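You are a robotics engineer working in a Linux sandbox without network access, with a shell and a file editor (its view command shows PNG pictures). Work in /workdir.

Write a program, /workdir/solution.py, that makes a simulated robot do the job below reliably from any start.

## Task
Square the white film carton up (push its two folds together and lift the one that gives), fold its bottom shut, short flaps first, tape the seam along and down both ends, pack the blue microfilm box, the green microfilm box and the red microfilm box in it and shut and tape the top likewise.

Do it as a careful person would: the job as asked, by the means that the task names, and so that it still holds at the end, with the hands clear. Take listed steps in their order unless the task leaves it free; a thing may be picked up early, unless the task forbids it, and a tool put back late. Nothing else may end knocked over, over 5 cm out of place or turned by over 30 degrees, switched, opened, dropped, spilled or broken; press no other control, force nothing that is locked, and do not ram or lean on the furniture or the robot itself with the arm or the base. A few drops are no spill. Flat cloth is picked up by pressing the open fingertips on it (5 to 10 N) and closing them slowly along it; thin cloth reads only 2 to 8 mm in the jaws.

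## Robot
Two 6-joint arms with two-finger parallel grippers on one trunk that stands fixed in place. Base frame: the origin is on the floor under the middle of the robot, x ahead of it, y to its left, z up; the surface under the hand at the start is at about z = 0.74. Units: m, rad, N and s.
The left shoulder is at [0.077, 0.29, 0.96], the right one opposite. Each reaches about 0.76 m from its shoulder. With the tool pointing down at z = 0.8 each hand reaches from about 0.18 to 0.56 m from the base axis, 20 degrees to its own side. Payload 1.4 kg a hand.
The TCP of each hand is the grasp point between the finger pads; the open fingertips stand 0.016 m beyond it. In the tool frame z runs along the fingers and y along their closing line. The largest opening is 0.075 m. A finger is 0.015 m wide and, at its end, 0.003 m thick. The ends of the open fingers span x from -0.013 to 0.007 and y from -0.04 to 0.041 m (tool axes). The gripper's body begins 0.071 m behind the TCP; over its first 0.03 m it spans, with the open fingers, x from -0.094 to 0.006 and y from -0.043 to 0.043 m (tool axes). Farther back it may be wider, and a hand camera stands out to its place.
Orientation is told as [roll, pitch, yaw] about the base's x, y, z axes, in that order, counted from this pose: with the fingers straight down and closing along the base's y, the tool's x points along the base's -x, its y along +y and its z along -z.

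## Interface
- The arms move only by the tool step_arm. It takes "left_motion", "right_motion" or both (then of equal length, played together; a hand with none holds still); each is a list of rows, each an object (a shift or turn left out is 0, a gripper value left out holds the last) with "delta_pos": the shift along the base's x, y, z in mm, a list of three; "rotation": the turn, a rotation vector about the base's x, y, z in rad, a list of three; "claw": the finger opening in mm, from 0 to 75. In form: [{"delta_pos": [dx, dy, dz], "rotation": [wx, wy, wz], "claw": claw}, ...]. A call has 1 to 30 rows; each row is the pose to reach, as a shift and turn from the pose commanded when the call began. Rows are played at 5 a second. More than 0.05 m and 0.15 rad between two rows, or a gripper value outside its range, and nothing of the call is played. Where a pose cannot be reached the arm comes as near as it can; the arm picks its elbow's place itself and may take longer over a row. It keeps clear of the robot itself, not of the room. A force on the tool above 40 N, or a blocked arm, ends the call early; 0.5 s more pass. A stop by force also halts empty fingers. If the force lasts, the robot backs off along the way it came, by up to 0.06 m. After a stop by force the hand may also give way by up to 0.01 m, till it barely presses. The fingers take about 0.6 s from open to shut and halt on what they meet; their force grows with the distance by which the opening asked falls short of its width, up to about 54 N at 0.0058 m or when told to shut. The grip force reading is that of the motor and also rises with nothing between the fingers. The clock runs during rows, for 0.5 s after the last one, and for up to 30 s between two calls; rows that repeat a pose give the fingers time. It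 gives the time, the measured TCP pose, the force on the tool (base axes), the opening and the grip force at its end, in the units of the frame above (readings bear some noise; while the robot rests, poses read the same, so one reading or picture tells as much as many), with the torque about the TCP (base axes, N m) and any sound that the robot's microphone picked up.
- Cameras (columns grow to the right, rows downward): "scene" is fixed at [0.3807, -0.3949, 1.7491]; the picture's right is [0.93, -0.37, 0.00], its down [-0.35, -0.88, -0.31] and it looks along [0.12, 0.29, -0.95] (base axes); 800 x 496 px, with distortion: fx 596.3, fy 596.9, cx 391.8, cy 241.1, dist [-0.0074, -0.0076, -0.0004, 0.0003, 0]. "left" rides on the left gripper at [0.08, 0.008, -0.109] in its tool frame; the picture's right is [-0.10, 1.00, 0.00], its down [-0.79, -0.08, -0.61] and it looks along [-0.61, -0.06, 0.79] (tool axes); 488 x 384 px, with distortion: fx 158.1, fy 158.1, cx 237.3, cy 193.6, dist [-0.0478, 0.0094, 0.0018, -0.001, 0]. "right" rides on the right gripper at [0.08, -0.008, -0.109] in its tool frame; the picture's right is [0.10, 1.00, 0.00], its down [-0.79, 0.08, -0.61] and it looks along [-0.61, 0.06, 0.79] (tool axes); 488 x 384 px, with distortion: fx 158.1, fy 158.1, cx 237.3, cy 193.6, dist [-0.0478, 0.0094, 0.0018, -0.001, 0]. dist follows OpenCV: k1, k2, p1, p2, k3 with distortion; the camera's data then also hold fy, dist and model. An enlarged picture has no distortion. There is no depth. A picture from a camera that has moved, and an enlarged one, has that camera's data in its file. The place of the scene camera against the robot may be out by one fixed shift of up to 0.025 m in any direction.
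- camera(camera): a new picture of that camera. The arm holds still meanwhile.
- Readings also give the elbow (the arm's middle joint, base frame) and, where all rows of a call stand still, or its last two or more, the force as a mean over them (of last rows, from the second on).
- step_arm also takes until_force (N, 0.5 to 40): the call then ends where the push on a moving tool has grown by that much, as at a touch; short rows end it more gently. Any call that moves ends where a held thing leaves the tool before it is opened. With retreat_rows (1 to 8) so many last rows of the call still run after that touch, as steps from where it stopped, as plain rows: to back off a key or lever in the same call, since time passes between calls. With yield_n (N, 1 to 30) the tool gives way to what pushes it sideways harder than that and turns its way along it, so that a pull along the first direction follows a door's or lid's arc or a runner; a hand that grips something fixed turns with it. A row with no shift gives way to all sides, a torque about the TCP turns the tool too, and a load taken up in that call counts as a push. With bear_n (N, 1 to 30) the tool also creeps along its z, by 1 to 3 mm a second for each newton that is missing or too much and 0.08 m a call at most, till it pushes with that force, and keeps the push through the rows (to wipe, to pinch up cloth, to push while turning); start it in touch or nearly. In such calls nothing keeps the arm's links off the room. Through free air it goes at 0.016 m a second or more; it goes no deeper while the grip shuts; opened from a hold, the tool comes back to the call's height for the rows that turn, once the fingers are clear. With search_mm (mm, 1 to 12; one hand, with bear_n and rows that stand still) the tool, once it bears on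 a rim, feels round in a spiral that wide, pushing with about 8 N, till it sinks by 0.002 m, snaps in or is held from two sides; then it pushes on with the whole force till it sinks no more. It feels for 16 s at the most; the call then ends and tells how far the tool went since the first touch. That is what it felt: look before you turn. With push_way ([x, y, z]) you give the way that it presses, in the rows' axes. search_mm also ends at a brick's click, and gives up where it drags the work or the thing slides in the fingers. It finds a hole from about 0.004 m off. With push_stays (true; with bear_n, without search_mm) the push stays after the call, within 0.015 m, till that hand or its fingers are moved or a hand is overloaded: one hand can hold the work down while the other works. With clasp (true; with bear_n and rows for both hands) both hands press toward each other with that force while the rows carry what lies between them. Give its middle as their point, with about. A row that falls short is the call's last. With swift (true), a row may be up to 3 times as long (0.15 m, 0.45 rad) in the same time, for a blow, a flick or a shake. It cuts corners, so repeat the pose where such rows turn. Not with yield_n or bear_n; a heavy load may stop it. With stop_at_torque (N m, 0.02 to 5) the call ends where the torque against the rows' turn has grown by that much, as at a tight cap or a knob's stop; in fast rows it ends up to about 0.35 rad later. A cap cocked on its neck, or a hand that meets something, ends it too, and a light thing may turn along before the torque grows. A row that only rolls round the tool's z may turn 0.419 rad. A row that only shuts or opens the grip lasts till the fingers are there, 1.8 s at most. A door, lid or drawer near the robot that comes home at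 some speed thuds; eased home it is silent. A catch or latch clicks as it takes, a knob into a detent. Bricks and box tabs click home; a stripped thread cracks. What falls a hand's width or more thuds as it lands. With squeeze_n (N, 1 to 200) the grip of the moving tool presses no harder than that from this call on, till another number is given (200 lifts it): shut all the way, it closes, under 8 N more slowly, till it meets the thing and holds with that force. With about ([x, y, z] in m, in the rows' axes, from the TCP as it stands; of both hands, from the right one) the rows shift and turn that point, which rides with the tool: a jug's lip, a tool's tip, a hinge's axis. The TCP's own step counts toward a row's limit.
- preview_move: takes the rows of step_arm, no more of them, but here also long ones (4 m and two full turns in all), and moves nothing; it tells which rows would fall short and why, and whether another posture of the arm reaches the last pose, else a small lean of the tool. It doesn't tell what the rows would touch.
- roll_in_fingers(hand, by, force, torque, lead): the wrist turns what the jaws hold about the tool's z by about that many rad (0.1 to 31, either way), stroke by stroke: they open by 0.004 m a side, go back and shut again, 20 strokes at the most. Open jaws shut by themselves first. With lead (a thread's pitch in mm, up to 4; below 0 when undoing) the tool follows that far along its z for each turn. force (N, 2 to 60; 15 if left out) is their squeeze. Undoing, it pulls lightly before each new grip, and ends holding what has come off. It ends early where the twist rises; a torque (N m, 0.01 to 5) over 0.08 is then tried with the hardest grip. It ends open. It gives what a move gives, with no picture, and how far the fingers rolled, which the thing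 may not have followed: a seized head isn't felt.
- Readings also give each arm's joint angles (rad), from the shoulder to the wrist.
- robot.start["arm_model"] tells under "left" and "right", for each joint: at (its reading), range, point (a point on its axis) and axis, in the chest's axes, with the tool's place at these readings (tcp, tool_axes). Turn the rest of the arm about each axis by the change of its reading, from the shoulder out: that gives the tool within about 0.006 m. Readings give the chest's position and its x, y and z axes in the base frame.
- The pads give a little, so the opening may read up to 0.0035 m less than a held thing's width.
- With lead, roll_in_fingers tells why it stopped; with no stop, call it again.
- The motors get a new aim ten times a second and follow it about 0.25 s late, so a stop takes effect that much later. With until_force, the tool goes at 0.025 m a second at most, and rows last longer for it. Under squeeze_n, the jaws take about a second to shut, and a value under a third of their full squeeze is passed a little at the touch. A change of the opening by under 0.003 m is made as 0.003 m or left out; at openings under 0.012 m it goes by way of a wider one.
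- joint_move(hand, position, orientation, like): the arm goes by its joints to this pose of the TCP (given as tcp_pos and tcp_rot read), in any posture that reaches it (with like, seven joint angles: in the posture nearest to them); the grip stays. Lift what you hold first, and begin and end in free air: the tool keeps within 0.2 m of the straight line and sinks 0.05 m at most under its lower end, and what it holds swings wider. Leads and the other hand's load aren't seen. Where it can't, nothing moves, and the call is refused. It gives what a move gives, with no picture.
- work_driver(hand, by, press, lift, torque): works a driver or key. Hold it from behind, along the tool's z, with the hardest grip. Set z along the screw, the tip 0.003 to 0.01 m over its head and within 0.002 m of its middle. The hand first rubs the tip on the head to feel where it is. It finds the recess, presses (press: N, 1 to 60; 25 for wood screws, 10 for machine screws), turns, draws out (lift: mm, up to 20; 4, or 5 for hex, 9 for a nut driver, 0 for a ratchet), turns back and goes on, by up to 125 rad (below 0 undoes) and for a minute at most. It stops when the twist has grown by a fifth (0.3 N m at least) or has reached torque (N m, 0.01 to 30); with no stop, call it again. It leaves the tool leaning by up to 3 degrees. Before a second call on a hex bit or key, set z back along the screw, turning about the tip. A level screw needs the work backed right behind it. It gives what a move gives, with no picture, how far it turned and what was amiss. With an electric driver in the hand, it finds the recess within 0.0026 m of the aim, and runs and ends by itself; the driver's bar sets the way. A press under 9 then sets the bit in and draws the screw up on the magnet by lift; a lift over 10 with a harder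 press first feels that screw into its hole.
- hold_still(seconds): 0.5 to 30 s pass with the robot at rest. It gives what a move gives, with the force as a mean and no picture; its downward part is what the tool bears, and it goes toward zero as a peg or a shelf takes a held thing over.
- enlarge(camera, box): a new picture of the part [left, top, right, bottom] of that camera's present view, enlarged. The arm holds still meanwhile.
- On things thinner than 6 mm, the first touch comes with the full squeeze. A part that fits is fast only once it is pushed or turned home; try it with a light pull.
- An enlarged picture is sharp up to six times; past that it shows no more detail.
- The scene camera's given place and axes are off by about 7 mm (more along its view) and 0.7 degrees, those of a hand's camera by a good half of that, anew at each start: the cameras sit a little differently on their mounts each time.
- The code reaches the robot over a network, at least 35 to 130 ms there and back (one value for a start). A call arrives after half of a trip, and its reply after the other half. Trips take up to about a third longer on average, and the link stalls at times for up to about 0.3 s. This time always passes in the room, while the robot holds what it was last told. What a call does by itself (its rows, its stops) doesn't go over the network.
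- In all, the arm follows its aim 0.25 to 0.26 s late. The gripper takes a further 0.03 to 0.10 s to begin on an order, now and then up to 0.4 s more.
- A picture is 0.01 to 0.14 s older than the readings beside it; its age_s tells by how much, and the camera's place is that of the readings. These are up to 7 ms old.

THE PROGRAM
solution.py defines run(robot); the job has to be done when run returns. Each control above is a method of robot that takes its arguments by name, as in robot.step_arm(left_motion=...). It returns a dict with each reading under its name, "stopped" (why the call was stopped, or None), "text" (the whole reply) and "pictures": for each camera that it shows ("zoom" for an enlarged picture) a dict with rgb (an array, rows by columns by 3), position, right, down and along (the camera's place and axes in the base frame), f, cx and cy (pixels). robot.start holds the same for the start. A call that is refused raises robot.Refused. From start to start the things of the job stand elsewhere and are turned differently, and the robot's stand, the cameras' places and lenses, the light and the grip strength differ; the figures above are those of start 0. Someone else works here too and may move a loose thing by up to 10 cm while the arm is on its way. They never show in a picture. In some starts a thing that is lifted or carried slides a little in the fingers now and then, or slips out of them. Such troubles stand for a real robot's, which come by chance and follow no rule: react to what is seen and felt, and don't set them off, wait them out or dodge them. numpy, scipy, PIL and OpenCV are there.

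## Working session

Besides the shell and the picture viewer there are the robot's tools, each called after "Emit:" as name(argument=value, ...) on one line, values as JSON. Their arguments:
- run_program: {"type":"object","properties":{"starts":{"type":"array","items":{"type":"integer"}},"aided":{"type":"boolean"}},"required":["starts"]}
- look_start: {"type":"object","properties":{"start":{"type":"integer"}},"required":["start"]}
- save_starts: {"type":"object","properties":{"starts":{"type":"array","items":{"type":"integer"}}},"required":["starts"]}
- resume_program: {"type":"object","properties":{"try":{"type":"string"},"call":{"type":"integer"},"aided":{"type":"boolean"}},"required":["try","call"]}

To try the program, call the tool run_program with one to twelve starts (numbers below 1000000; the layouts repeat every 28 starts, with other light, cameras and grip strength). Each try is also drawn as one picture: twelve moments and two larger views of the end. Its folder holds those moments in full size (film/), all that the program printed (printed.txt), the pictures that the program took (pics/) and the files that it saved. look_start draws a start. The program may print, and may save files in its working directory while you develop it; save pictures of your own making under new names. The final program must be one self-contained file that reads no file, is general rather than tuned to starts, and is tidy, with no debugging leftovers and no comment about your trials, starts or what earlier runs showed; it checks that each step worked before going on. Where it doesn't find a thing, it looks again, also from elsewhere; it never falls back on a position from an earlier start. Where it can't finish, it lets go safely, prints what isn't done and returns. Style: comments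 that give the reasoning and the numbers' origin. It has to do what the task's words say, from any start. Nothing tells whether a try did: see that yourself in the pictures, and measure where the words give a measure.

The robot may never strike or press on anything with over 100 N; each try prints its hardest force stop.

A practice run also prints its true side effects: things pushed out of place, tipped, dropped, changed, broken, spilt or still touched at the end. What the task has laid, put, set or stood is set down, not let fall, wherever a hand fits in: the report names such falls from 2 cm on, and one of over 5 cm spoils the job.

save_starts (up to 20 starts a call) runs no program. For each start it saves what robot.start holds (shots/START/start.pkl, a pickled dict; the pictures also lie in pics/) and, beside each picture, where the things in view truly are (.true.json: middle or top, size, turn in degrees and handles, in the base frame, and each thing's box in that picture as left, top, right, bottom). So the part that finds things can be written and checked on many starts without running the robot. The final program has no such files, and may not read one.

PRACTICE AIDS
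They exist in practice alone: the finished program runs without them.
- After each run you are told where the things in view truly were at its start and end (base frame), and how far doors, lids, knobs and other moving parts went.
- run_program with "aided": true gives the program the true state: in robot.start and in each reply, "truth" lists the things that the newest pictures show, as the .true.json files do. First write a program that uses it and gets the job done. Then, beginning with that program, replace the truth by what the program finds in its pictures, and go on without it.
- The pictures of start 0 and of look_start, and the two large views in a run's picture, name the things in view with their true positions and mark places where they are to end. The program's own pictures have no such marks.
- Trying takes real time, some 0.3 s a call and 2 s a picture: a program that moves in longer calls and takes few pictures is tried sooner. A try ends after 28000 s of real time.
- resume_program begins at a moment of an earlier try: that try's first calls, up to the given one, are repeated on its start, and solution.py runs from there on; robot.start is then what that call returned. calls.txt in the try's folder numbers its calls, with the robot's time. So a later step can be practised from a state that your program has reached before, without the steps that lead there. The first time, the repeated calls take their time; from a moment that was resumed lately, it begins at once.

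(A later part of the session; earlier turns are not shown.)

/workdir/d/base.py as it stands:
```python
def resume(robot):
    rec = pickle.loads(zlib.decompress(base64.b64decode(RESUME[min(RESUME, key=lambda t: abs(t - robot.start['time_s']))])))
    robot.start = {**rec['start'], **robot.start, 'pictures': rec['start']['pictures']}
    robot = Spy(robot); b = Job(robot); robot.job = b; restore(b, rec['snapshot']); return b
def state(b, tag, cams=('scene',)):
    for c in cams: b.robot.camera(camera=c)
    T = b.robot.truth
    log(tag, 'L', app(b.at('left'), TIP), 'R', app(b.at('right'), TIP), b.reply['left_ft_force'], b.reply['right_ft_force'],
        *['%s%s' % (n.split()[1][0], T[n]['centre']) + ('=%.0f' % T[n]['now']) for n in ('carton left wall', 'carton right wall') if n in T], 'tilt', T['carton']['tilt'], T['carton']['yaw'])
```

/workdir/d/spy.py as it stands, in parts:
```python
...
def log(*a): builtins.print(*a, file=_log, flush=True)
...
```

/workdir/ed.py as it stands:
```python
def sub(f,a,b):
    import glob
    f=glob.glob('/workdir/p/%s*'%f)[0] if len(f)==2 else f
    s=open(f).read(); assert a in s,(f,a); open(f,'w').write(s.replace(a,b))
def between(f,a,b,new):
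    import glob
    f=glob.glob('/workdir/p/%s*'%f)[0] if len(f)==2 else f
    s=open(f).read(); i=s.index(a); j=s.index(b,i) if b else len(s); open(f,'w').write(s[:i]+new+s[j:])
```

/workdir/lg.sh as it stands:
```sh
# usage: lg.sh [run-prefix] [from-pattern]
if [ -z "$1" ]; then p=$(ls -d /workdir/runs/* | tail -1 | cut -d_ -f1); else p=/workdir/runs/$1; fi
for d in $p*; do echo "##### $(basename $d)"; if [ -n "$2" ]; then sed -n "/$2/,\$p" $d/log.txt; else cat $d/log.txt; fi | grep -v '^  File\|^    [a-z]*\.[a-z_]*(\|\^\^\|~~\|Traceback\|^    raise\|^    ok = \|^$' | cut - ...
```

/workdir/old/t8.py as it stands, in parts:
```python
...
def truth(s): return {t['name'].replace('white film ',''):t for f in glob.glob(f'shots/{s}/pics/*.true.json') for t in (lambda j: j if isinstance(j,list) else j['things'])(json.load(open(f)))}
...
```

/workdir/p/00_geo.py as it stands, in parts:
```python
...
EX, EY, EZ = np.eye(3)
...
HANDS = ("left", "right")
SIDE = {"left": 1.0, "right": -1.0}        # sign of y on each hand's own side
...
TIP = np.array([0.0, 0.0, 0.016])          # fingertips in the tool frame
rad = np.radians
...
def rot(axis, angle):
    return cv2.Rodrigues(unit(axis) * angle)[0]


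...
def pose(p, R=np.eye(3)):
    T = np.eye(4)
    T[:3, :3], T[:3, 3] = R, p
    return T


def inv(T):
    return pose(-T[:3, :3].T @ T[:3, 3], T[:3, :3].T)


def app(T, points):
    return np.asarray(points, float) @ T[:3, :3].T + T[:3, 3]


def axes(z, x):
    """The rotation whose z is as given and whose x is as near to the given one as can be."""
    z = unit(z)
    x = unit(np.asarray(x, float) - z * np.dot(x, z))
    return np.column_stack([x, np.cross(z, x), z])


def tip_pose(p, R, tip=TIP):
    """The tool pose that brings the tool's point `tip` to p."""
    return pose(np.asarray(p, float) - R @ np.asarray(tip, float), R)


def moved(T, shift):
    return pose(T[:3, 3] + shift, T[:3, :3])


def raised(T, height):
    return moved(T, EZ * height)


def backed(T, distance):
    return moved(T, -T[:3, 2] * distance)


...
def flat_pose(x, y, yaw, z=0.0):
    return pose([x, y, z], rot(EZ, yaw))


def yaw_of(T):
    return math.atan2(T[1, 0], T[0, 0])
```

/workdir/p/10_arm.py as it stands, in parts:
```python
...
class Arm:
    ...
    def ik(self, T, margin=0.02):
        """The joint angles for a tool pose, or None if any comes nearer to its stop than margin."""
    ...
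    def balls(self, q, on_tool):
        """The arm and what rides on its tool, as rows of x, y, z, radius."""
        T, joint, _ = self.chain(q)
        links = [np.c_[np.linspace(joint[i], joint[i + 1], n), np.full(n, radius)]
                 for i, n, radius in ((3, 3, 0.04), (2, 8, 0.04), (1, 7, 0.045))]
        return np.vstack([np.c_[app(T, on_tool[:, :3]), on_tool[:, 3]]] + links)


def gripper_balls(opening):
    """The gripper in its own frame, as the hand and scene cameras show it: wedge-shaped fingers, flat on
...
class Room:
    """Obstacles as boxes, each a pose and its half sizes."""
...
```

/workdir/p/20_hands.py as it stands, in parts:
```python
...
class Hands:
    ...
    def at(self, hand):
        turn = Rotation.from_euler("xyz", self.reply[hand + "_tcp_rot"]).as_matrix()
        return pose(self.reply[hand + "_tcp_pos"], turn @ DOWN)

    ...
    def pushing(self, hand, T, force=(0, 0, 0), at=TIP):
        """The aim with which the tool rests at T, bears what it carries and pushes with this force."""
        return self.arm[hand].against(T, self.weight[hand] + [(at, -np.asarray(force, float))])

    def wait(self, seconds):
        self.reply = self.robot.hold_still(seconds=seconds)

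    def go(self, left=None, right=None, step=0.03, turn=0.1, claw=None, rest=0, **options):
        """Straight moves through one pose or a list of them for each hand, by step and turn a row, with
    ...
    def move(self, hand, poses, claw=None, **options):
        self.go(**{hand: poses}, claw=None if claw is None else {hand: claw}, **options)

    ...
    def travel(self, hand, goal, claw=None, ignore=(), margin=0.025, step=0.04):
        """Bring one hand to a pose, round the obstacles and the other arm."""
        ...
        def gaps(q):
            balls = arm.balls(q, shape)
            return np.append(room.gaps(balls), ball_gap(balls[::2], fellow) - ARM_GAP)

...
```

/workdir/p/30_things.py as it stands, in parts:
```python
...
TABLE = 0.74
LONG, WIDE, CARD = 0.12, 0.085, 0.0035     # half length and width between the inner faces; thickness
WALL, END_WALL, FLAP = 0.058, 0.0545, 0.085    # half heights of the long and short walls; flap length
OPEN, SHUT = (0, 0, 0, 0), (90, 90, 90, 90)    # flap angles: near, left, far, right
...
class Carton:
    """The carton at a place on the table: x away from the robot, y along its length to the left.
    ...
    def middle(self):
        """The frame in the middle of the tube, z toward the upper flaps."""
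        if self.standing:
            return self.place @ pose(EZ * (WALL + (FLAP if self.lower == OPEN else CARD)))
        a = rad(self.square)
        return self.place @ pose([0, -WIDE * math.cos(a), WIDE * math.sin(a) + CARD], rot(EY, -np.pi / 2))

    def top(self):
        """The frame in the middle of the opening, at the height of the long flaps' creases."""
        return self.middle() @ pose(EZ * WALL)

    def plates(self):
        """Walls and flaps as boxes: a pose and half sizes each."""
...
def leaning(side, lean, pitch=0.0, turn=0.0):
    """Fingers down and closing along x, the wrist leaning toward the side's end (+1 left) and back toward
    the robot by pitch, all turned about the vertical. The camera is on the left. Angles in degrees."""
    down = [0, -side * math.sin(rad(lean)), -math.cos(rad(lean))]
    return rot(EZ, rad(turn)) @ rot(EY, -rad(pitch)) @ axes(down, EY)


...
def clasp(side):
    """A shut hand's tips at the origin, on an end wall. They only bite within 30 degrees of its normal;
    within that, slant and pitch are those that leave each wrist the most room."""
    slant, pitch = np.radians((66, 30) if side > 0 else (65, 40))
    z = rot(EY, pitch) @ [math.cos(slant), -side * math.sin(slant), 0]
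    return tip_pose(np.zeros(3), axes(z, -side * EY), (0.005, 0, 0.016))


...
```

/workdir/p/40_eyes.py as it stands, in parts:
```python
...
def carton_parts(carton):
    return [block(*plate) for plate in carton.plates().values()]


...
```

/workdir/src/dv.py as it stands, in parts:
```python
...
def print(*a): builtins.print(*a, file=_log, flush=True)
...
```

Emit:
resume_program(try="054_start3", call=81, aided=true)

```text
start 3: the program ran to its end; ended at 313 s after 92 calls; force stops 0; side effects: none; picture: runs/060_start3/film.png
truly, at the start (base frame, m): white film carton middle [0.366, -0.088, 0.742], turned -58.0 degrees; blue microfilm box middle [0.314, 0.274, 0.789], turned -16.0 degrees; white film carton inside top [0.322, -0.115, 0.828], turned -58.0 degrees; green microfilm box middle [0.409, 0.144, 0.789], turned -93.0 degrees; red microfilm box middle [0.557, 0.227, 0.789], turned 4.0 degrees; white film carton left bottom flap middle [0.265, -0.11, 0.749], turned to 0.0 degrees (shut 90.0, open 0.0); white film carton left wall middle [0.347, -0.058, 0.749], turned to 2.0 degrees (shut 90.0, open 0.0); white film carton front bottom flap middle [0.281, -0.142, 0.742], turned to 0.0 degrees (shut 90.0, open 0.0); white film carton left top flap middle [0.429, -0.006, 0.749], turned to 0.0 degrees (shut 90.0, open 0.0); white film carton front top flap middle [0.452, -0.033, 0.742], turned to 0.0 degrees (shut 90.0, open 0.0); white film carton back bottom flap middle [0.372, -0.285, 0.752], turned to 0.0 degrees (shut 90.0, open 0.0); white film carton back wall middle [0.457, -0.231, 0.752], turned to 178.0 degrees (shut 90.0, open 0.0); white film carton right bottom flap middle [0.394, -0.313, 0.745], turned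 to -0.0 degrees (shut 90.0, open 0.0); white film carton back top flap middle [0.543, -0.177, 0.752], turned to 0.0 degrees (shut 90.0, open 0.0)
truly, at the end (base frame, m): blue microfilm box middle [0.301, 0.35, 0.789], turned -90.0 degrees; white film carton inside top [0.441, -0.197, 0.828], turned -94.0 degrees; green microfilm box middle [0.48, 0.351, 0.789], turned -90.0 degrees; red microfilm box middle [0.401, 0.347, 0.789], turned 90.0 degrees; white film carton left bottom flap middle [0.399, -0.158, 0.748], turned to 0.3 degrees (shut 90.0, open 0.0); white film carton front bottom flap middle [0.392, -0.193, 0.742], turned to 0.0 degrees (shut 90.0, open 0.0); white film carton left wall middle [0.496, -0.165, 0.749], turned to 2.0 degrees (shut 90.0, open 0.0); white film carton left top flap middle [0.593, -0.172, 0.749], turned to 0.0 degrees (shut 90.0, open 0.0); white film carton front top flap middle [0.594, -0.208, 0.742], turned to 0.0 degrees (shut 90.0, open 0.0); white film carton back bottom flap middle [0.38, -0.362, 0.752], turned to 0.0 degrees (shut 90.0, open 0.0); white film carton back wall middle [0.481, -0.37, 0.752], turned to 178.0 degrees (shut 90.0, open 0.0); white film carton right bottom flap middle [0.381, -0.398, 0.745], turned to -0.0 degrees (shut 90.0, open 0.0); white film carton back top flap middle [0.582, -0.377, 0.752], turned to 0.0 degrees (shut 90.0, open 0.0); white film carton right top flap middle [0.576, -0.412, 0.745], turned to -0.0 degrees (shut 90.0, open 0.0); leaflet middle [0.762, 0.055, 0.873], turned -89.0 degrees; red tape gun middle [0.36, -0.652, 0.769], turned 37.0 degrees
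truly, parts that move: white film carton left bottom flap turns from 90 (shut) to 0 (open) degrees: 0 at the start, 0 to 0.3 on the way, 0.3 at the end; white film carton left wall turns from 90 (shut) to 0 (open) degrees: 2 at the start, 2 to 2 on the way, 2 at the end; white film carton front bottom flap turns from 90 (shut) to 0 (open) degrees: 0 at the start, 0 to 0.1 on the way, 0 at the end; white film carton left top flap turns from 90 (shut) to 0 (open) degrees: 0 at the start, 0 to 0 on the way, 0 at the end; white film carton front top flap turns from 90 (shut) to 0 (open) degrees: 0 at the start, 0 to 0 on the way, 0 at the end; white film carton back bottom flap turns from 90 (shut) to 0 (open) degrees: 0 at the start, 0 to 0 on the way, 0 at the end; white film carton back wall turns from 90 (shut) to 0 (open) degrees: 178 at the start, 178 to 178 on the way, 178 at the end; white film carton right bottom flap turns from 90 (shut) to 0 (open) degrees: -0 at the start, -0 to -0 on the way, -0 at the end
```

```bash
cd /workdir; sh lg.sh
```

```text
##### 060_start3
y 0 a pose is out of reach
y 20 read tilt 17 z 0.0112 tip 0.0109 carton 0.0090 [-3.1, 7.3, 13.6]
y 26 read tilt 29 z 0.0108 tip 0.0175 carton 0.0200 [2.4, -5.0, 5.3]
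y 30 read tilt 29 z 0.0114 tip 0.0231 carton 0.0220 [-3.0, 7.0, 11.8]
y 34 read tilt 36 z 0.0109 tip 0.0209 carton 0.0230 [1.9, -5.1, 2.7]
y 38 read tilt 39 z 0.0115 tip 0.0264 carton 0.0250 [-3.0, 6.4, 11.0]
y 44 read tilt 46 z 0.0110 tip 0.0235 carton 0.0210 [1.8, -2.7, 1.9]
y -10 a pose is out of reach
y -20 a pose is out of reach
y -28 a pose is out of reach
y -36 a pose is out of reach
x 10 read tilt 8 z 0.0103 tip 0.0193 carton 0.0170 [-1.5, 6.5, 7.8]
x 16 read tilt 18 z 0.0091 tip 0.0182 carton 0.0170 [1.0, -5.9, 5.4]
x 22 read tilt 22 z 0.0096 tip 0.0220 carton 0.0200 [-1.7, 6.0, 9.4]
x 28 read tilt 29 z 0.0084 tip 0.0205 carton 0.0220 [1.8, -3.8, 3.3]
x 36 read tilt 36 z 0.0090 tip 0.0238 carton 0.0230 [-2.1, 6.3, 8.0]
x -10 read tilt 11 z 0.0094 tip 0.0186 carton 0.0160 [3.2, -4.2, 3.6]
x -16 read tilt 16 z 0.0096 tip 0.0263 carton 0.0250 [-2.5, 6.7, 10.8]
x -22 read tilt 23 z 0.0089 tip 0.0234 carton 0.0210 [2.1, -4.0, 2.1]
x -28 read tilt 29 z 0.0087 tip 0.0310 carton 0.0300 [-1.0, 5.0, 9.3]
```

```bash
cd /workdir && cat > d/cl.py <<'E'
def run(robot):
    b = resume(robot); carton = b.carton
    axle = flat_pose(*carton.middle()[:2, 3], yaw_of(carton.place), TABLE) @ pose([-0.025, 0.002, 0.082])
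    def tips(back, dh, press=0): return [b.pushing(h, axle @ pose(SIDE[h] * ((LONG + CARD + back) * EY - dh / 2 * EZ)) @ clasp(SIDE[h]), -SIDE[h] * press * axle[:3, 1]) for h in HANDS]
    for hand, T in zip(HANDS, tips(0.028, 0)): b.travel(hand, T, 0.0, margin=0.018)
    for dh in (0.012, 0.022, 0.004):
        b.go(*tips(0.012, dh), step=0.005, rest=1); state(b, 'dh %.3f' % dh); a0 = b.robot.truth['carton left wall']['now']
        for press in (0, 2, 4, 6, 8, 10, 13):
            b.go(*tips(0.003, dh, press), step=0.003, rest=2); state(b, '  press %d' % press)
            if abs(b.robot.truth['carton left wall']['now'] - a0) > 10: break
    b.go(*tips(0.012, dh), step=0.005, rest=1); state(b, 'end')
E
RES="054_start3 5" python3 mk.py d/base.py d/cl.py
```

```text
resume 054_start3 call 96 standing it bottom up 241.5 241.5
```

Emit:
resume_program(try="054_start3", call=96, aided=true)

```text
start 3: the program ran to its end; ended at 290 s after 51 calls; force stops 0; side effects: none; picture: runs/061_start3/film.png
truly, at the start (base frame, m): white film carton middle [0.366, -0.088, 0.742], turned -58.0 degrees; blue microfilm box middle [0.314, 0.274, 0.789], turned -16.0 degrees; white film carton inside top [0.322, -0.115, 0.828], turned -58.0 degrees; green microfilm box middle [0.409, 0.144, 0.789], turned -93.0 degrees; red microfilm box middle [0.557, 0.227, 0.789], turned 4.0 degrees; white film carton left bottom flap middle [0.265, -0.11, 0.749], turned to 0.0 degrees (shut 90.0, open 0.0); white film carton left wall middle [0.347, -0.058, 0.749], turned to 2.0 degrees (shut 90.0, open 0.0); white film carton front bottom flap middle [0.281, -0.142, 0.742], turned to 0.0 degrees (shut 90.0, open 0.0); white film carton left top flap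 middle [0.429, -0.006, 0.749], turned to 0.0 degrees (shut 90.0, open 0.0); white film carton front top flap middle [0.452, -0.033, 0.742], turned to 0.0 degrees (shut 90.0, open 0.0); white film carton back bottom flap middle [0.372, -0.285, 0.752], turned to 0.0 degrees (shut 90.0, open 0.0); white film carton back wall middle [0.457, -0.231, 0.752], turned to 178.0 degrees (shut 90.0, open 0.0); white film carton right bottom flap middle [0.394, -0.313, 0.745], turned to -0.0 degrees (shut 90.0, open 0.0); white film carton back top flap middle [0.543, -0.177, 0.752], turned to 0.0 degrees (shut 90.0, open 0.0)
truly, at the end (base frame, m): white film carton middle [0.453, -0.124, 0.742], turned -92.0 degrees; blue microfilm box middle [0.301, 0.35, 0.789], turned -90.0 degrees; white film carton inside top [0.401, -0.122, 0.828], turned -92.0 degrees; green microfilm box middle [0.48, 0.351, 0.789], turned -90.0 degrees; red microfilm box middle [0.401, 0.347, 0.789], turned 90.0 degrees; white film carton right wall middle [0.447, -0.279, 0.821], turned to 66.5 degrees (shut 90.0, open 0.0); white film carton left wall middle [0.456, -0.036, 0.822], turned to 66.5 degrees (shut 90.0, open 0.0); white film carton left bottom flap middle [0.359, -0.033, 0.822], turned to 0.3 degrees (shut 90.0, open 0.0); white film carton right bottom flap middle [0.35, -0.276, 0.821], turned to -0.0 degrees (shut 90.0, open 0.0); white film carton right top flap middle [0.545, -0.283, 0.821], turned to -0.0 degrees (shut 90.0, open 0.0); white film carton left top flap middle [0.554, -0.04, 0.822], turned to 0.0 degrees (shut 90.0, open 0.0); white film carton back wall middle [0.451, -0.191, 0.901], turned to 113.5 degrees (shut 90.0, open 0.0); white film carton front bottom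 flap middle [0.352, -0.12, 0.742], turned to 0.0 degrees (shut 90.0, open 0.0); white film carton back bottom flap middle [0.349, -0.188, 0.901], turned to 0.0 degrees (shut 90.0, open 0.0); white film carton back top flap middle [0.552, -0.195, 0.901], turned to 0.0 degrees (shut 90.0, open 0.0); white film carton front top flap middle [0.554, -0.128, 0.742], turned to 0.1 degrees (shut 90.0, open 0.0)
truly, parts that move: white film carton left bottom flap turns from 90 (shut) to 0 (open) degrees: 0 at the start, 0 to 0.3 on the way, 0.3 at the end; white film carton left wall turns from 90 (shut) to 0 (open) degrees: 2 at the start, 2 to 86.4 on the way, 66.5 at the end; white film carton front bottom flap turns from 90 (shut) to 0 (open) degrees: 0 at the start, 0 to 0 on the way, 0 at the end; white film carton left top flap turns from 90 (shut) to 0 (open) degrees: 0 at the start, 0 to 0 on the way, 0 at the end; white film carton front top flap turns from 90 (shut) to 0 (open) degrees: 0 at the start, 0 to 0.1 on the way, 0.1 at the end; white film carton back bottom flap turns from 90 (shut) to 0 (open) degrees: 0 at the start, 0 to 0 on the way, 0 at the end; white film carton back wall turns from 90 (shut) to 0 (open) degrees: 178 at the start, 93.6 to 178 on the way, 113.5 at the end; white film carton right bottom flap turns from 90 (shut) to 0 (open) degrees: -0 at the start, -0 to -0 on the way, -0 at the end
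```

```bash
cd /workdir; sh lg.sh
```

```text
##### 061_start3
dh 0.012 L [ 0.44  -0.025  0.814] R [ 0.43  -0.3    0.824] [-1.0, 1.5, 2.1] [0.6, -2.9, -1.7] l[0.466, -0.041, 0.829]=86 r[0.461, -0.285, 0.828]=86 tilt 0 -91.0
  press 0 L [ 0.439 -0.033  0.815] R [ 0.429 -0.292  0.824] [-1.4, 1.5, 1.2] [-0.3, -1.3, -1.6] l[0.467, -0.037, 0.829]=86 r[0.459, -0.28, 0.828]=86 tilt 0 -92.0
  press 2 L [ 0.439 -0.034  0.815] R [ 0.43  -0.291  0.823] [-1.3, 3.4, 1.4] [1.8, -4.6, -2.4] l[0.467, -0.037, 0.829]=86 r[0.459, -0.28, 0.828]=86 tilt 0 -92.0
  press 4 L [ 0.438 -0.034  0.815] R [ 0.43  -0.291  0.822] [1.4, 3.8, -0.7] [0.5, -6.6, -2.3] l[0.467, -0.037, 0.829]=86 r[0.459, -0.28, 0.828]=86 tilt 0 -92.0
  press 6 L [ 0.438 -0.034  0.815] R [ 0.429 -0.291  0.824] [1.1, 5.9, -2.4] [-2.2, -3.1, 0.1] l[0.467, -0.037, 0.829]=86 r[0.46, -0.28, 0.828]=86 tilt 0 -92.0
  press 8 L [ 0.438 -0.035  0.815] R [ 0.429 -0.291  0.824] [-0.3, 8.0, -0.3] [1.4, -6.5, -0.8] l[0.467, -0.036, 0.829]=86 r[0.461, -0.28, 0.828]=86 tilt 0 -91.0
  press 10 L [ 0.434 -0.038  0.815] R [ 0.426 -0.287  0.823] [2.3, 1.6, -5.8] [-2.0, 1.2, 2.2] l[0.463, -0.043, 0.827]=69 r[0.455, -0.284, 0.857]=69 tilt 7 -92.0
dh 0.022 L [ 0.44  -0.025  0.809] R [ 0.428 -0.3    0.83 ] [-1.3, 0.6, 1.7] [-1.4, 2.3, 1.0] l[0.465, -0.038, 0.825]=71 r[0.456, -0.281, 0.823]=71 tilt 0 -92.0
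  press 0 L [ 0.439 -0.034  0.81 ] R [ 0.429 -0.292  0.828] [0.2, 3.3, 2.6] [1.0, -4.9, -2.1] l[0.467, -0.038, 0.826]=71 r[0.471, -0.281, 0.834]=71 tilt 2 -89.0
  press 2 L [ 0.438 -0.034  0.81 ] R [ 0.429 -0.291  0.828] [-0.8, 3.9, 3.2] [0.9, -5.3, -1.7] l[0.466, -0.039, 0.826]=71 r[0.468, -0.282, 0.839]=71 tilt 3 -90.0
  press 4 L [ 0.437 -0.036  0.811] R [ 0.428 -0.29   0.828] [1.9, 1.8, -0.1] [-2.3, -0.1, 0.3] l[0.465, -0.04, 0.826]=69 r[0.464, -0.283, 0.846]=69 tilt 5 -90.0
  press 6 L [ 0.436 -0.036  0.811] R [ 0.427 -0.289  0.829] [3.5, 1.7, -1.4] [-0.1, -2.5, -1.4] l[0.464, -0.04, 0.826]=69 r[0.464, -0.283, 0.851]=69 tilt 6 -90.0
  press 8 L [ 0.435 -0.037  0.811] R [ 0.427 -0.287  0.83 ] [-0.3, 2.2, -1.6] [-1.8, -1.0, -1.2] l[0.462, -0.041, 0.827]=68 r[0.463, -0.282, 0.859]=68 tilt 8 -90.0
  press 10 L [ 0.433 -0.038  0.812] R [ 0.426 -0.286  0.83 ] [-0.2, 3.5, 0.4] [-0.8, -1.0, -0.7] l[0.461, -0.042, 0.827]=66 r[0.461, -0.283, 0.866]=66 tilt 10 -90.0
  press 13 L [ 0.431 -0.041  0.812] R [ 0.425 -0.284  0.83 ] [-0.3, 2.4, -0.3] [-1.6, 0.0, -0.1] l[0.459, -0.045, 0.827]=63 r[0.462, -0.284, 0.875]=63 tilt 12 -89.0
dh 0.004 L [ 0.439 -0.026  0.818] R [ 0.428 -0.298  0.821] [1.5, -1.1, -2.0] [-1.7, 3.9, 1.4] l[0.462, -0.037, 0.823]=68 r[0.452, -0.28, 0.822]=68 tilt 0 -92.0
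  press 0 L [ 0.44  -0.033  0.818] R [ 0.429 -0.291  0.82 ] [-0.6, 1.8, 1.9] [0.7, -3.9, -2.7] l[0.462, -0.037, 0.823]=68 r[0.452, -0.28, 0.822]=68 tilt 0 -92.0
  press 2 L [ 0.439 -0.034  0.819] R [ 0.428 -0.29   0.819] [2.2, 2.1, -1.7] [-0.4, -1.4, 0.4] l[0.462, -0.037, 0.824]=68 r[0.454, -0.281, 0.823]=68 tilt 0 -92.0
  press 4 L [ 0.439 -0.035  0.819] R [ 0.427 -0.289  0.819] [-1.5, 3.2, 0.8] [-0.1, -3.0, -1.5] l[0.462, -0.038, 0.824]=68 r[0.458, -0.281, 0.829]=68 tilt 2 -91.0
  press 6 L [ 0.437 -0.037  0.819] R [ 0.427 -0.288  0.82 ] [2.2, 1.5, -1.5] [-2.8, 3.1, 2.6] l[0.46, -0.039, 0.824]=66 r[0.456, -0.282, 0.838]=66 tilt 4 -91.0
  press 8 L [ 0.435 -0.038  0.819] R [ 0.427 -0.287  0.82 ] [-0.7, 2.3, -1.4] [-1.6, -0.6, 0.4] l[0.458, -0.04, 0.824]=66 r[0.455, -0.283, 0.841]=66 tilt 4 -91.0
  press 10 L [ 0.433 -0.038  0.82 ] R [ 0.426 -0.287  0.821] [1.2, 1.4, -0.9] [0.4, -0.7, -0.5] l[0.456, -0.04, 0.824]=66 r[0.453, -0.283, 0.845]=66 tilt 5 -91.0
  press 13 L [ 0.43  -0.04   0.821] R [ 0.425 -0.283  0.822] [-0.6, 2.2, -0.8] [-1.5, -0.5, -0.3] l[0.453, -0.042, 0.824]=63 r[0.452, -0.283, 0.854]=63 tilt 7 -90.0
end L [ 0.439 -0.026  0.817] R [ 0.428 -0.299  0.822] [-0.7, 1.1, 1.1] [-0.4, 1.7, 1.2] l[0.456, -0.036, 0.822]=66 r[0.447, -0.279, 0.821]=66 tilt 0 -92.0
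```

```bash
cd /workdir && cat > d/cl.py <<'E'
def cl(side, slant, pitch, r=None):
    s, p = np.radians((slant, pitch)); z = rot(EY, p) @ [math.cos(s), -side * math.sin(s), 0]
    return tip_pose(np.zeros(3), axes(z, -side * EY if r is None else rot(EY, rad(r)) @ -EX), (0.005 if r is None else 0.002, 0, 0.016))
def run(robot):
    b = resume(robot); carton = b.carton
    def walls():
        b.robot.camera(camera='scene'); T = b.robot.truth
        return np.array([T['carton left wall']['centre'], T['carton right wall']['centre']]), T['carton left wall']['now']
    for L, R in (((66, 30), (65, 40)), ((80, 30), (68, 45)), ((58, 30), (58, 40)), ((50, 30), (50, 40)), ((66, 0), (60, 0)), ((66, 60), (66, 70)), ((66, 30, 0), (65, 40, 15)), ((66, 30, -60), (65, 40, 90))):
        W, a = walls(); m = W.mean(0) + [-0.009, -0.004, 0]
        axle = flat_pose(m[0], m[1], rad(-3), TABLE) @ pose([0, 0, 0.09])
        def tips(back, up=0, press=0): return [b.pushing(h, axle @ pose(SIDE[h] * (LONG + CARD + back) * EY + up * EZ) @ cl(SIDE[h], *c), -SIDE[h] * press * axle[:3, 1]) for h, c in zip(HANDS, (L, R))]
        try:
            for hand, T in zip(HANDS, tips(0.025)): b.travel(hand, T, 0.0, margin=0.012)
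            b.go(*tips(0.003), step=0.005); b.go(*tips(0.003, 0, 5), step=0.003, rest=2)
            W0, a0 = walls(); z0 = np.array([b.at(h)[2, 3] for h in HANDS])
            b.go(*tips(0.003, 0.02, 5), step=0.005, rest=3)
            W1, a1 = walls(); z1 = np.array([b.at(h)[2, 3] for h in HANDS])
            log(L, R, 'angle', a, a0, a1, 'tips up', z1 - z0, 'walls up', (W1 - W0)[:, 2], 'span %.4f' % (app(b.at('left'), TIP) - app(b.at('right'), TIP))[1], b.reply['left_ft_force'], b.reply['right_ft_force'])
            b.go(*tips(0.003, 0, 5), step=0.005); b.go(*tips(0.025), step=0.008)
        except Failed as e: log(L, R, e)
E
RES="054_start3 5" python3 mk.py d/base.py d/cl.py
```

```text
resume 054_start3 call 96 standing it bottom up 241.5 241.5
```

Emit:
resume_program(try="054_start3", call=96, aided=true)

```text
start 3: the program ran to its end; ended at 343 s after 73 calls; force stops 0; side effects: none; picture: runs/062_start3/film.png
truly, at the start (base frame, m): white film carton middle [0.366, -0.088, 0.742], turned -58.0 degrees; blue microfilm box middle [0.314, 0.274, 0.789], turned -16.0 degrees; white film carton inside top [0.322, -0.115, 0.828], turned -58.0 degrees; green microfilm box middle [0.409, 0.144, 0.789], turned -93.0 degrees; red microfilm box middle [0.557, 0.227, 0.789], turned 4.0 degrees; white film carton left bottom flap middle [0.265, -0.11, 0.749], turned to 0.0 degrees (shut 90.0, open 0.0); white film carton left wall middle [0.347, -0.058, 0.749], turned to 2.0 degrees (shut 90.0, open 0.0); white film carton front bottom flap middle [0.281, -0.142, 0.742], turned to 0.0 degrees (shut 90.0, open 0.0); white film carton left top flap middle [0.429, -0.006, 0.749], turned to 0.0 degrees (shut 90.0, open 0.0);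 white film carton front top flap middle [0.452, -0.033, 0.742], turned to 0.0 degrees (shut 90.0, open 0.0); white film carton back bottom flap middle [0.372, -0.285, 0.752], turned to 0.0 degrees (shut 90.0, open 0.0); white film carton back wall middle [0.457, -0.231, 0.752], turned to 178.0 degrees (shut 90.0, open 0.0); white film carton right bottom flap middle [0.394, -0.313, 0.745], turned to -0.0 degrees (shut 90.0, open 0.0); white film carton back top flap middle [0.543, -0.177, 0.752], turned to 0.0 degrees (shut 90.0, open 0.0)
truly, at the end (base frame, m): white film carton middle [0.461, -0.115, 0.742], turned -92.0 degrees; blue microfilm box middle [0.301, 0.35, 0.789], turned -90.0 degrees; white film carton inside top [0.409, -0.114, 0.828], turned -92.0 degrees; green microfilm box middle [0.48, 0.351, 0.789], turned -90.0 degrees; red microfilm box middle [0.401, 0.347, 0.789], turned 90.0 degrees; white film carton left wall middle [0.463, -0.024, 0.824], turned to 69.1 degrees (shut 90.0, open 0.0); white film carton right wall middle [0.456, -0.267, 0.822], turned to 69.1 degrees (shut 90.0, open 0.0); white film carton right bottom flap middle [0.359, -0.264, 0.822], turned to -0.0 degrees (shut 90.0, open 0.0); white film carton left bottom flap middle [0.366, -0.021, 0.824], turned to 0.3 degrees (shut 90.0, open 0.0); white film carton left top flap middle [0.561, -0.027, 0.824], turned to 0.0 degrees (shut 90.0, open 0.0); white film carton right top flap middle [0.553, -0.27, 0.822], turned to -0.0 degrees (shut 90.0, open 0.0); white film carton back wall middle [0.459, -0.176, 0.904], turned to 110.9 degrees (shut 90.0, open 0.0); white film carton back bottom flap middle [0.357, -0.173, 0.904], turned to 0.0 degrees (shut 90.0, open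 0.0); white film carton front bottom flap middle [0.359, -0.112, 0.742], turned to -0.0 degrees (shut 90.0, open 0.0); white film carton back top flap middle [0.56, -0.179, 0.904], turned to 0.0 degrees (shut 90.0, open 0.0); white film carton front top flap middle [0.562, -0.118, 0.742], turned to 0.3 degrees (shut 90.0, open 0.0)
truly, parts that move: white film carton left bottom flap turns from 90 (shut) to 0 (open) degrees: 0 at the start, 0 to 0.3 on the way, 0.3 at the end; white film carton left wall turns from 90 (shut) to 0 (open) degrees: 2 at the start, 2 to 86.4 on the way, 69.1 at the end; white film carton front bottom flap turns from 90 (shut) to 0 (open) degrees: 0 at the start, 0 to 0 on the way, -0 at the end; white film carton left top flap turns from 90 (shut) to 0 (open) degrees: 0 at the start, 0 to 0 on the way, 0 at the end; white film carton front top flap turns from 90 (shut) to 0 (open) degrees: 0 at the start, 0 to 0.3 on the way, 0.3 at the end; white film carton back bottom flap turns from 90 (shut) to 0 (open) degrees: 0 at the start, 0 to 0 on the way, 0 at the end; white film carton back wall turns from 90 (shut) to 0 (open) degrees: 178 at the start, 93.6 to 178 on the way, 110.9 at the end; white film carton right bottom flap turns from 90 (shut) to 0 (open) degrees: -0 at the start, -0 to -0 on the way, -0 at the end
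```

```bash
cd /workdir; sh lg.sh
```

```text
##### 062_start3
(66, 30) (65, 40) angle 86.4 85.5 83.0 tips up [0.016 0.019] walls up [0.014 0.008] span 0.2569 [1.5, 3.2, -3.6] [1.4, -4.2, -2.7]
(80, 30) (68, 45) angle 81.4 81.0 79.0 tips up [0.017 0.018] walls up [0.015 0.016] span 0.2535 [1.8, 5.6, -3.9] [2.6, -6.6, -2.7]
(58, 30) (58, 40) angle 77.6 77.5 77.4 tips up [0.018 0.018] walls up [0.016 0.019] span 0.2554 [0.8, 2.1, -3.6] [0.7, -4.1, -1.8]
(50, 30) (50, 40) angle 77.2 75.4 73.1 tips up [0.022 0.02 ] walls up [-0.001 -0.004] span 0.2540 [0.9, -0.3, -1.7] [0.3, -3.0, -2.3]
(66, 0) (60, 0) a pose is out of the right arm's reach
(66, 60) (66, 70) angle 70.4 71.1 71.1 tips up [0.02  0.018] walls up [0.    0.006] span 0.2520 [2.9, 0.4, -1.4] [0.1, -1.5, -2.1]
(66, 30, 0) (65, 40, 15) angle 68.3 69.6 70.2 tips up [0.018 0.02 ] walls up [0.002 0.007] span 0.2508 [2.8, 1.9, -2.9] [-0.3, -0.6, -2.2]
(66, 30, -60) (65, 40, 90) angle 67.5 69.3 69.3 tips up [0.017 0.018] walls up [0.014 0.019] span 0.2498 [0.4, 2.0, -2.0] [1.0, -4.6, -3.4]
```

```bash
cd /workdir && cat > t1.py <<'E'
exec(open('dev.py').read())
def edge_grip(y,g,flip,depth=0.012):
    z=-EZ*math.cos(rad(g))-EY*math.sin(rad(g))
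    return pose([WIDE+CARD/2,y,FLAP-depth],axes(z,flip*-EZ if g else flip*EY))
G=gripper_balls(0.03); body=G[G[:,2]<-0.05]
res=[]
for h in HANDS:
 for y,g,flip in itertools.product((-0.06,-0.03,0,0.03,0.06),(-65,-55,-45,-35,-20,20,35,45,55,65),(1,-1)):
    grip=edge_grip(y,g,flip); m=9; cl=9; w=None
    for e,end in itertools.product((0.2,0.375),(0,1)):
        L=Carton(flat_pose(max(0.44,e+0.16)+0.01,-0.16,rad(-4),TABLE),lower=SHUT if end else OPEN)
        S=Carton(flat_pose(max(0.39,e+0.1),0.09,0,TABLE),True,lower=SHUT) if end else Carton(flat_pose(max(0.43,e+0.1),-0.16,rad(3),TABLE),True)
        for f in (-1,0,0.2,0.4,0.6,0.8,1,2):
            M=between(L.middle(),S.middle(),np.clip(f,0,1)); 
            low=min(app(M@inv(L.middle()),p)[:,2].min() for p in carton_parts(L)); M=raised(M,TABLE-low+(0.012 if 0<f<1 else 0))
            T=M@pose(EZ*WALL)@grip
            if f in(-1,2): T=backed(T,0.05)
            q=A[h].ik(T,-0.3)
            if q is None: m=-9; break
            mm=np.minimum(q-A[h].lo,A[h].hi-q)
            if mm.min()<m: m=mm.min(); w=(e,end,f,int(mm.argmin())+1)
            room=Room({n:(M@inv(L.middle())@P,hf) for n,(P,hf) in L.plates().items()})
            cl=min(cl,room.gaps(A[h].balls(q,body)).min())
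    if m>-0.1: res.append((round(np.degrees(m)),h,y,g,flip,round(cl*1e3),w))
for r in sorted(res,reverse=True)[:30]: print(r)
E
time python3 t1.py
```

```text
real	0m3.348s
user	0m3.389s
sys	0m0.064s
```

```bash
cd /workdir && python3 - <<'E'
from ed import *
sub('t1.py',"for e,end in itertools.product((0.2,0.375),(0,1)):","for e,end in [CASE]:")
sub('t1.py',"res=[]\n","CASE=eval(sys.argv[1]); res=[]\n")
sub('t1.py',"[:30]","[:7]")
sub('t1.py',"if m>-0.1","if m>-0.3")
E
for c in "0.2,0" "0.3,0" "0.375,0" "0.2,1" "0.375,1"; do echo $c; python3 t1.py $c; done
```

```text
0.2,0
0.3,0
(-16, 'left', 0.03, 45, -1, -2, (0.3, 0, 1, 6))
0.375,0
(-16, 'left', 0.06, 55, -1, 5, (0.375, 0, 1, 6))
0.2,1
(13, 'left', -0.06, 35, 1, 16, (0.2, 1, -1, 4))
(8, 'left', -0.03, 35, 1, 16, (0.2, 1, -1, 4))
(8, 'left', -0.06, 45, 1, -9, (0.2, 1, -1, 4))
(5, 'left', 0.03, 20, 1, 44, (0.2, 1, 2, 4))
(5, 'left', -0.06, 55, 1, -22, (0.2, 1, -1, 4))
(3, 'left', 0, 35, 1, 22, (0.2, 1, -1, 4))
(3, 'left', 0, 20, 1, 44, (0.2, 1, 2, 4))
0.375,1
(11, 'left', -0.06, 65, 1, -22, (0.375, 1, -1, 4))
(11, 'left', -0.06, 55, 1, -22, (0.375, 1, -1, 4))
(7, 'left', -0.03, 65, 1, -22, (0.375, 1, -1, 4))
(7, 'left', -0.03, 55, 1, -22, (0.375, 1, -1, 4))
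(6, 'left', 0, 55, -1, -17, (0.375, 1, -1, 4))
(5, 'left', 0.03, 65, -1, -13, (0.375, 1, 2, 4))
(5, 'left', 0, 65, -1, -34, (0.375, 1, 0.6, 6))
```

```bash
cd /workdir && cat > t1.py <<'E'
exec(open('dev.py').read())
def edge_grip(y,g,flip,depth=0.012):
    z=-EZ*math.cos(rad(g))-EY*math.sin(rad(g))
    return pose([WIDE+CARD/2,y,FLAP-depth],axes(z,flip*-EZ if g else flip*EY))
G=gripper_balls(0.03); body=G[G[:,2]<-0.05]
def mg(h,T):
    q=A[h].ik(T,-0.5)
    if q is None: return -99,0
    mm=np.minimum(q-A[h].lo,A[h].hi-q); return round(np.degrees(mm.min())),int(mm.argmin())+1
for h in HANDS:
 for y,g,flip in itertools.product((-0.05,0,0.05),(-60,-45,-30,-15,15,30,45,60),(1,-1)):
    grip=edge_grip(y,g,flip)
    L=[Carton(flat_pose(x,-0.16,rad(-4),TABLE)) for x in (0.44,0.545)]
    S=[Carton(flat_pose(x,yy,0,TABLE),True) for x,yy in ((0.43,-0.16),(0.39,-0.16),(0.39,-0.05),(0.39,0.05),(0.475,-0.16),(0.475,-0.05),(0.475,0.05))]
    a=[min(mg(h,c.top()@grip),mg(h,backed(c.top()@grip,0.04))) for c in L+S]
    q=A[h].ik(L[1].top()@grip,-0.5); cl=q is not None and Room(L[1].plates()).gaps(A[h].balls(q,body)).min()
    if min(a[:2])[0]>-12 and max(a[2:])[0]>0: print(h,y,g,flip,round(cl*1e3),a[:2],a[2:])
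E
time python3 t1.py
```

```text
left -0.05 30 -1 6 [(5, 4), (12, 4)] [(-99, 0), (-99, 0), (-99, 0), (2, 6), (-99, 0), (-99, 0), (-99, 0)]
left -0.05 45 1 -9 [(8, 4), (14, 4)] [(-99, 0), (-99, 0), (-99, 0), (9, 4), (-99, 0), (-99, 0), (-99, 0)]
left -0.05 45 -1 -3 [(2, 4), (11, 4)] [(-99, 0), (-99, 0), (-12, 6), (1, 6), (-99, 0), (-99, 0), (-99, 0)]
left -0.05 60 1 -22 [(3, 4), (11, 4)] [(-99, 0), (-99, 0), (40, 5), (33, 5), (-99, 0), (-99, 0), (-99, 0)]
left 0 30 -1 6 [(-4, 4), (5, 4)] [(-99, 0), (-99, 0), (-4, 6), (3, 4), (-99, 0), (-99, 0), (-99, 0)]
left 0 45 1 7 [(-1, 4), (6, 4)] [(-99, 0), (-99, 0), (-99, 0), (7, 4), (-99, 0), (-99, 0), (-99, 0)]
left 0 45 -1 -9 [(-6, 4), (5, 4)] [(-99, 0), (-19, 6), (-6, 6), (9, 6), (-99, 0), (-99, 0), (-99, 0)]
left 0 60 1 2 [(-5, 4), (4, 4)] [(-99, 0), (22, 3), (36, 5), (24, 4), (-99, 0), (-99, 0), (-99, 0)]
left 0 60 -1 -27 [(-4, 4), (9, 4)] [(-24, 6), (-27, 6), (-13, 6), (6, 6), (-99, 0), (-8, 6), (9, 4)]
left 0.05 45 1 29 [(-9, 4), (-1, 4)] [(-99, 0), (-99, 0), (9, 4), (2, 4), (-99, 0), (-99, 0), (-99, 0)]
real	0m0.536s
user	0m0.652s
sys	0m0.036s
```

```bash
cd /workdir && cat > d/cl.py <<'E'
def cl(side, slant, pitch, r=None):
    s, p = np.radians((slant, pitch)); z = rot(EY, p) @ [math.cos(s), -side * math.sin(s), 0]
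    return tip_pose(np.zeros(3), axes(z, -side * EY if r is None else rot(EY, rad(r)) @ -EX), (0.005 if r is None else 0.002, 0, 0.016))
def run(robot):
    b = resume(robot); carton = b.carton
    def walls():
        b.robot.camera(camera='scene'); T = b.robot.truth
        return np.array([T['carton left wall']['centre'], T['carton right wall']['centre']]), T['carton left wall']['now']
    R = leaning(-1, 25, 10)
    b.travel('right', tip_pose([0.455, -0.31, 0.76], R), 0.0, margin=0.012)
    b.move('right', [tip_pose([0.455, -0.30, 0.75], R), tip_pose([0.455, -0.17, 0.75], R), tip_pose([0.455, -0.22, 0.76], R)], step=0.012)
    b.carton.place = moved(b.carton.place, [0, 0.105, 0])
    for L, R in (((60, 70), (82, 40, 0)), ((60, 70), (78, 40)), ((60, 70), (72, 40)), ((60, 70), (65, 40))):
        W, a = walls(); m = W.mean(0) + [-0.009, -0.004, 0]; d = W[0] - W[1]
        axle = flat_pose(m[0], m[1], math.atan2(-d[0], d[1]), TABLE) @ pose([0, 0, 0.09]); log(W)
        def tips(back, up=0, press=0): return [b.pushing(h, axle @ pose(SIDE[h] * (LONG + CARD + back) * EY + up * EZ) @ cl(SIDE[h], *c), -SIDE[h] * press * axle[:3, 1]) for h, c in zip(HANDS, (L, R))]
        try:
            for hand, T in zip(HANDS, tips(0.025)): b.travel(hand, T, 0.0, margin=0.008)
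            b.go(*tips(0.003), step=0.005)
            for f in (5, 9, 13, 17):
                b.go(*tips(0.003, 0, f), step=0.003, rest=3); state(b, '%s %d' % (R, f))
                if abs(b.robot.truth['carton left wall']['now'] - a) > 8: break
            else:
                b.go(*tips(0.003, 0, 7), step=0.003, rest=3); state(b, '7')
                b.go(*tips(0.003, 0.02, 7), step=0.005, rest=3); state(b, 'lift'); b.wait(3); state(b, 'wait'); b.go(*tips(0.003, 0, 7), step=0.005)
            b.go(*tips(0.025), step=0.008)
        except Failed as e: log(L, R, e)
E
RES="054_start3 5" python3 mk.py d/base.py d/cl.py
```

```text
resume 054_start3 call 96 standing it bottom up 241.5 241.5
```

Emit:
resume_program(try="054_start3", call=96, aided=true)

```text
start 3: the program crashed; ended at 248 s after 2 calls; force stops 0; side effects: film carton right is still touched; picture: runs/063_start3/film.png
truly, at the start (base frame, m): white film carton middle [0.366, -0.088, 0.742], turned -58.0 degrees; blue microfilm box middle [0.314, 0.274, 0.789], turned -16.0 degrees; white film carton inside top [0.322, -0.115, 0.828], turned -58.0 degrees; green microfilm box middle [0.409, 0.144, 0.789], turned -93.0 degrees; red microfilm box middle [0.557, 0.227, 0.789], turned 4.0 degrees; white film carton left bottom flap middle [0.265, -0.11, 0.749], turned to 0.0 degrees (shut 90.0, open 0.0); white film carton left wall middle [0.347, -0.058, 0.749], turned to 2.0 degrees (shut 90.0, open 0.0); white film carton front bottom flap middle [0.281, -0.142, 0.742], turned to 0.0 degrees (shut 90.0, open 0.0); white film carton left top flap middle [0.429, -0.006, 0.749], turned to 0.0 degrees (shut 90.0, open 0.0); white film carton front top flap middle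 [0.452, -0.033, 0.742], turned to 0.0 degrees (shut 90.0, open 0.0); white film carton back bottom flap middle [0.372, -0.285, 0.752], turned to 0.0 degrees (shut 90.0, open 0.0); white film carton back wall middle [0.457, -0.231, 0.752], turned to 178.0 degrees (shut 90.0, open 0.0); white film carton right bottom flap middle [0.394, -0.313, 0.745], turned to -0.0 degrees (shut 90.0, open 0.0); white film carton back top flap middle [0.543, -0.177, 0.752], turned to 0.0 degrees (shut 90.0, open 0.0)
truly, at the end (base frame, m): white film carton middle [0.466, -0.096, 0.742], turned -95.0 degrees; blue microfilm box middle [0.301, 0.35, 0.789], turned -90.0 degrees; white film carton inside top [0.414, -0.092, 0.828], turned -95.0 degrees; green microfilm box middle [0.48, 0.351, 0.789], turned -90.0 degrees; red microfilm box middle [0.401, 0.347, 0.789], turned 90.0 degrees; white film carton right wall middle [0.457, -0.201, 0.827], turned to 101.1 degrees (shut 90.0, open 0.0); white film carton right bottom flap middle [0.36, -0.193, 0.827], turned to -0.0 degrees (shut 90.0, open 0.0); white film carton right top flap middle [0.554, -0.209, 0.827], turned to -0.0 degrees (shut 90.0, open 0.0); white film carton front bottom flap middle [0.365, -0.088, 0.742], turned to 0.0 degrees (shut 90.0, open 0.0); white film carton front top flap middle [0.567, -0.104, 0.742], turned to 0.0 degrees (shut 90.0, open 0.0); white film carton back bottom flap middle [0.368, -0.055, 0.912], turned to 0.0 degrees (shut 90.0, open 0.0); white film carton back wall middle [0.469, -0.063, 0.912], turned to 78.9 degrees (shut 90.0, open 0.0); white film carton left bottom flap middle [0.38, 0.05, 0.827], turned to 0.3 degrees (shut 90.0, open 0.0); white film carton back top flap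 middle [0.57, -0.071, 0.912], turned to 0.0 degrees (shut 90.0, open 0.0); white film carton left wall middle [0.477, 0.042, 0.827], turned to 101.1 degrees (shut 90.0, open 0.0); white film carton left top flap middle [0.574, 0.034, 0.827], turned to 0.0 degrees (shut 90.0, open 0.0)
truly, parts that move: white film carton left bottom flap turns from 90 (shut) to 0 (open) degrees: 0 at the start, 0 to 0.3 on the way, 0.3 at the end; white film carton left wall turns from 90 (shut) to 0 (open) degrees: 2 at the start, 2 to 101.1 on the way, 101.1 at the end; white film carton front bottom flap turns from 90 (shut) to 0 (open) degrees: 0 at the start, 0 to 0 on the way, 0 at the end; white film carton left top flap turns from 90 (shut) to 0 (open) degrees: 0 at the start, 0 to 0 on the way, 0 at the end; white film carton front top flap turns from 90 (shut) to 0 (open) degrees: 0 at the start, 0 to 0 on the way, 0 at the end; white film carton back bottom flap turns from 90 (shut) to 0 (open) degrees: 0 at the start, 0 to 0 on the way, 0 at the end; white film carton back wall turns from 90 (shut) to 0 (open) degrees: 178 at the start, 78.9 to 178 on the way, 78.9 at the end; white film carton right bottom flap turns from 90 (shut) to 0 (open) degrees: -0 at the start, -0 to -0 on the way, -0 at the end
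Traceback (most recent call last):
  File "solution.py", line 1601, in run
    b.move('right', [tip_pose([0.455, -0.30, 0.75], R), tip_pose([0.455, -0.17, 0.75], R), tip_pose([0.455, -0.22, 0.76], R)], step=0.012)
    ~~~~~~^^^^^^^^^^^^^^^^^^^^^^^^^^^^^^^^^^^^^^^^^^^^^^^^^^^^^^^^^^^^^^^^^^^^^^^^^^^^^^^^^^^^^^^^^^^^^^^^^^^^^^^^^^^^^^^^^^^^^^^^^^^^^^^^
  File "solution.py", line 339, in move
    self.go(**{hand: poses}, claw=None if claw is None else {hand: claw}, **options)
    ~~~~~~~^^^^^^^^^^^^^^^^^^^^^^^^^^^^^^^^^^^^^^^^^^^^^^^^^^^^^^^^^^^^^^^^^^^^^^^^^
  File "solution.py", line 333, in go
    raise Failed("a move was cut short: " + why)
<run_path>.Failed: a move was cut short: out of reach
```

```bash
cd /workdir; sh lg.sh
```

```text
##### 063_start3
```

```bash
cd /workdir && python3 - <<'E'
from ed import *
between('d/cl.py',"    R = leaning(-1",None,'''    b.travel('right', tip_pose([0.455, -0.31, 0.765], np.eye(3) @ cl(-1, 50, 60)[:3, :3]), 0.0, margin=0.012); R = cl(-1, 50, 60)[:3, :3]
    b.move('right', [tip_pose([0.455, -0.30, 0.752], R), tip_pose([0.455, -0.18, 0.752], R), tip_pose([0.455, -0.22, 0.77], R)], step=0.012)
    b.carton.place = moved(b.carton.place, [0, 0.095, 0])
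    L = (72, 70)
    for R in ((82, 40, 0), (78, 40), (72, 40), (65, 40), (58, 40), (50, 40), (72, 80, 0), (65, 80, 0), (58, 80, 0), (65, 10), (55, 10), (78, 40)):
        W, a = walls(); m = W.mean(0) + [-0.009, -0.004, 0]; d = W[0] - W[1]
        axle = flat_pose(m[0], m[1], math.atan2(-d[0], d[1]), TABLE) @ pose([0, 0, 0.09])
        def tips(back, up=0, press=0): return [b.pushing(h, axle @ pose(SIDE[h] * (LONG + CARD + back) * EY + up * EZ * (h == 'right')) @ cl(SIDE[h], *c), -SIDE[h] * press * axle[:3, 1]) for h, c in zip(HANDS, (L, R))]
        try:
            for hand, T in zip(HANDS, tips(0.02)): b.travel(hand, T, 0.0, margin=0.008)
            b.go(*tips(0.003), step=0.005); b.go(*tips(0.002, 0, 6), step=0.003, rest=2)
            W0, a0 = walls(); z0 = np.array([b.at(h)[2, 3] for h in HANDS])
            b.go(*tips(0.002, 0.02, 6), step=0.005, rest=3)
            W1, a1 = walls(); z1 = np.array([b.at(h)[2, 3] for h in HANDS])
            log(R, 'angle', a, a0, a1, 'tips up', z1 - z0, 'walls up', (W1 - W0)[:, 2], 'span %.4f' % (app(b.at('left'), TIP) - app(b.at('right'), TIP))[1], b.reply['left_ft_force'], b.reply['right_ft_force'], W0[1])
            b.go(*tips(0.002, 0, 6), step=0.005); b.go(*tips(0.02), step=0.008)
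        except Failed as e: log(L, R, e)
''')
E
RES="054_start3 5" python3 mk.py d/base.py d/cl.py
```

```text
resume 054_start3 call 96 standing it bottom up 241.5 241.5
```

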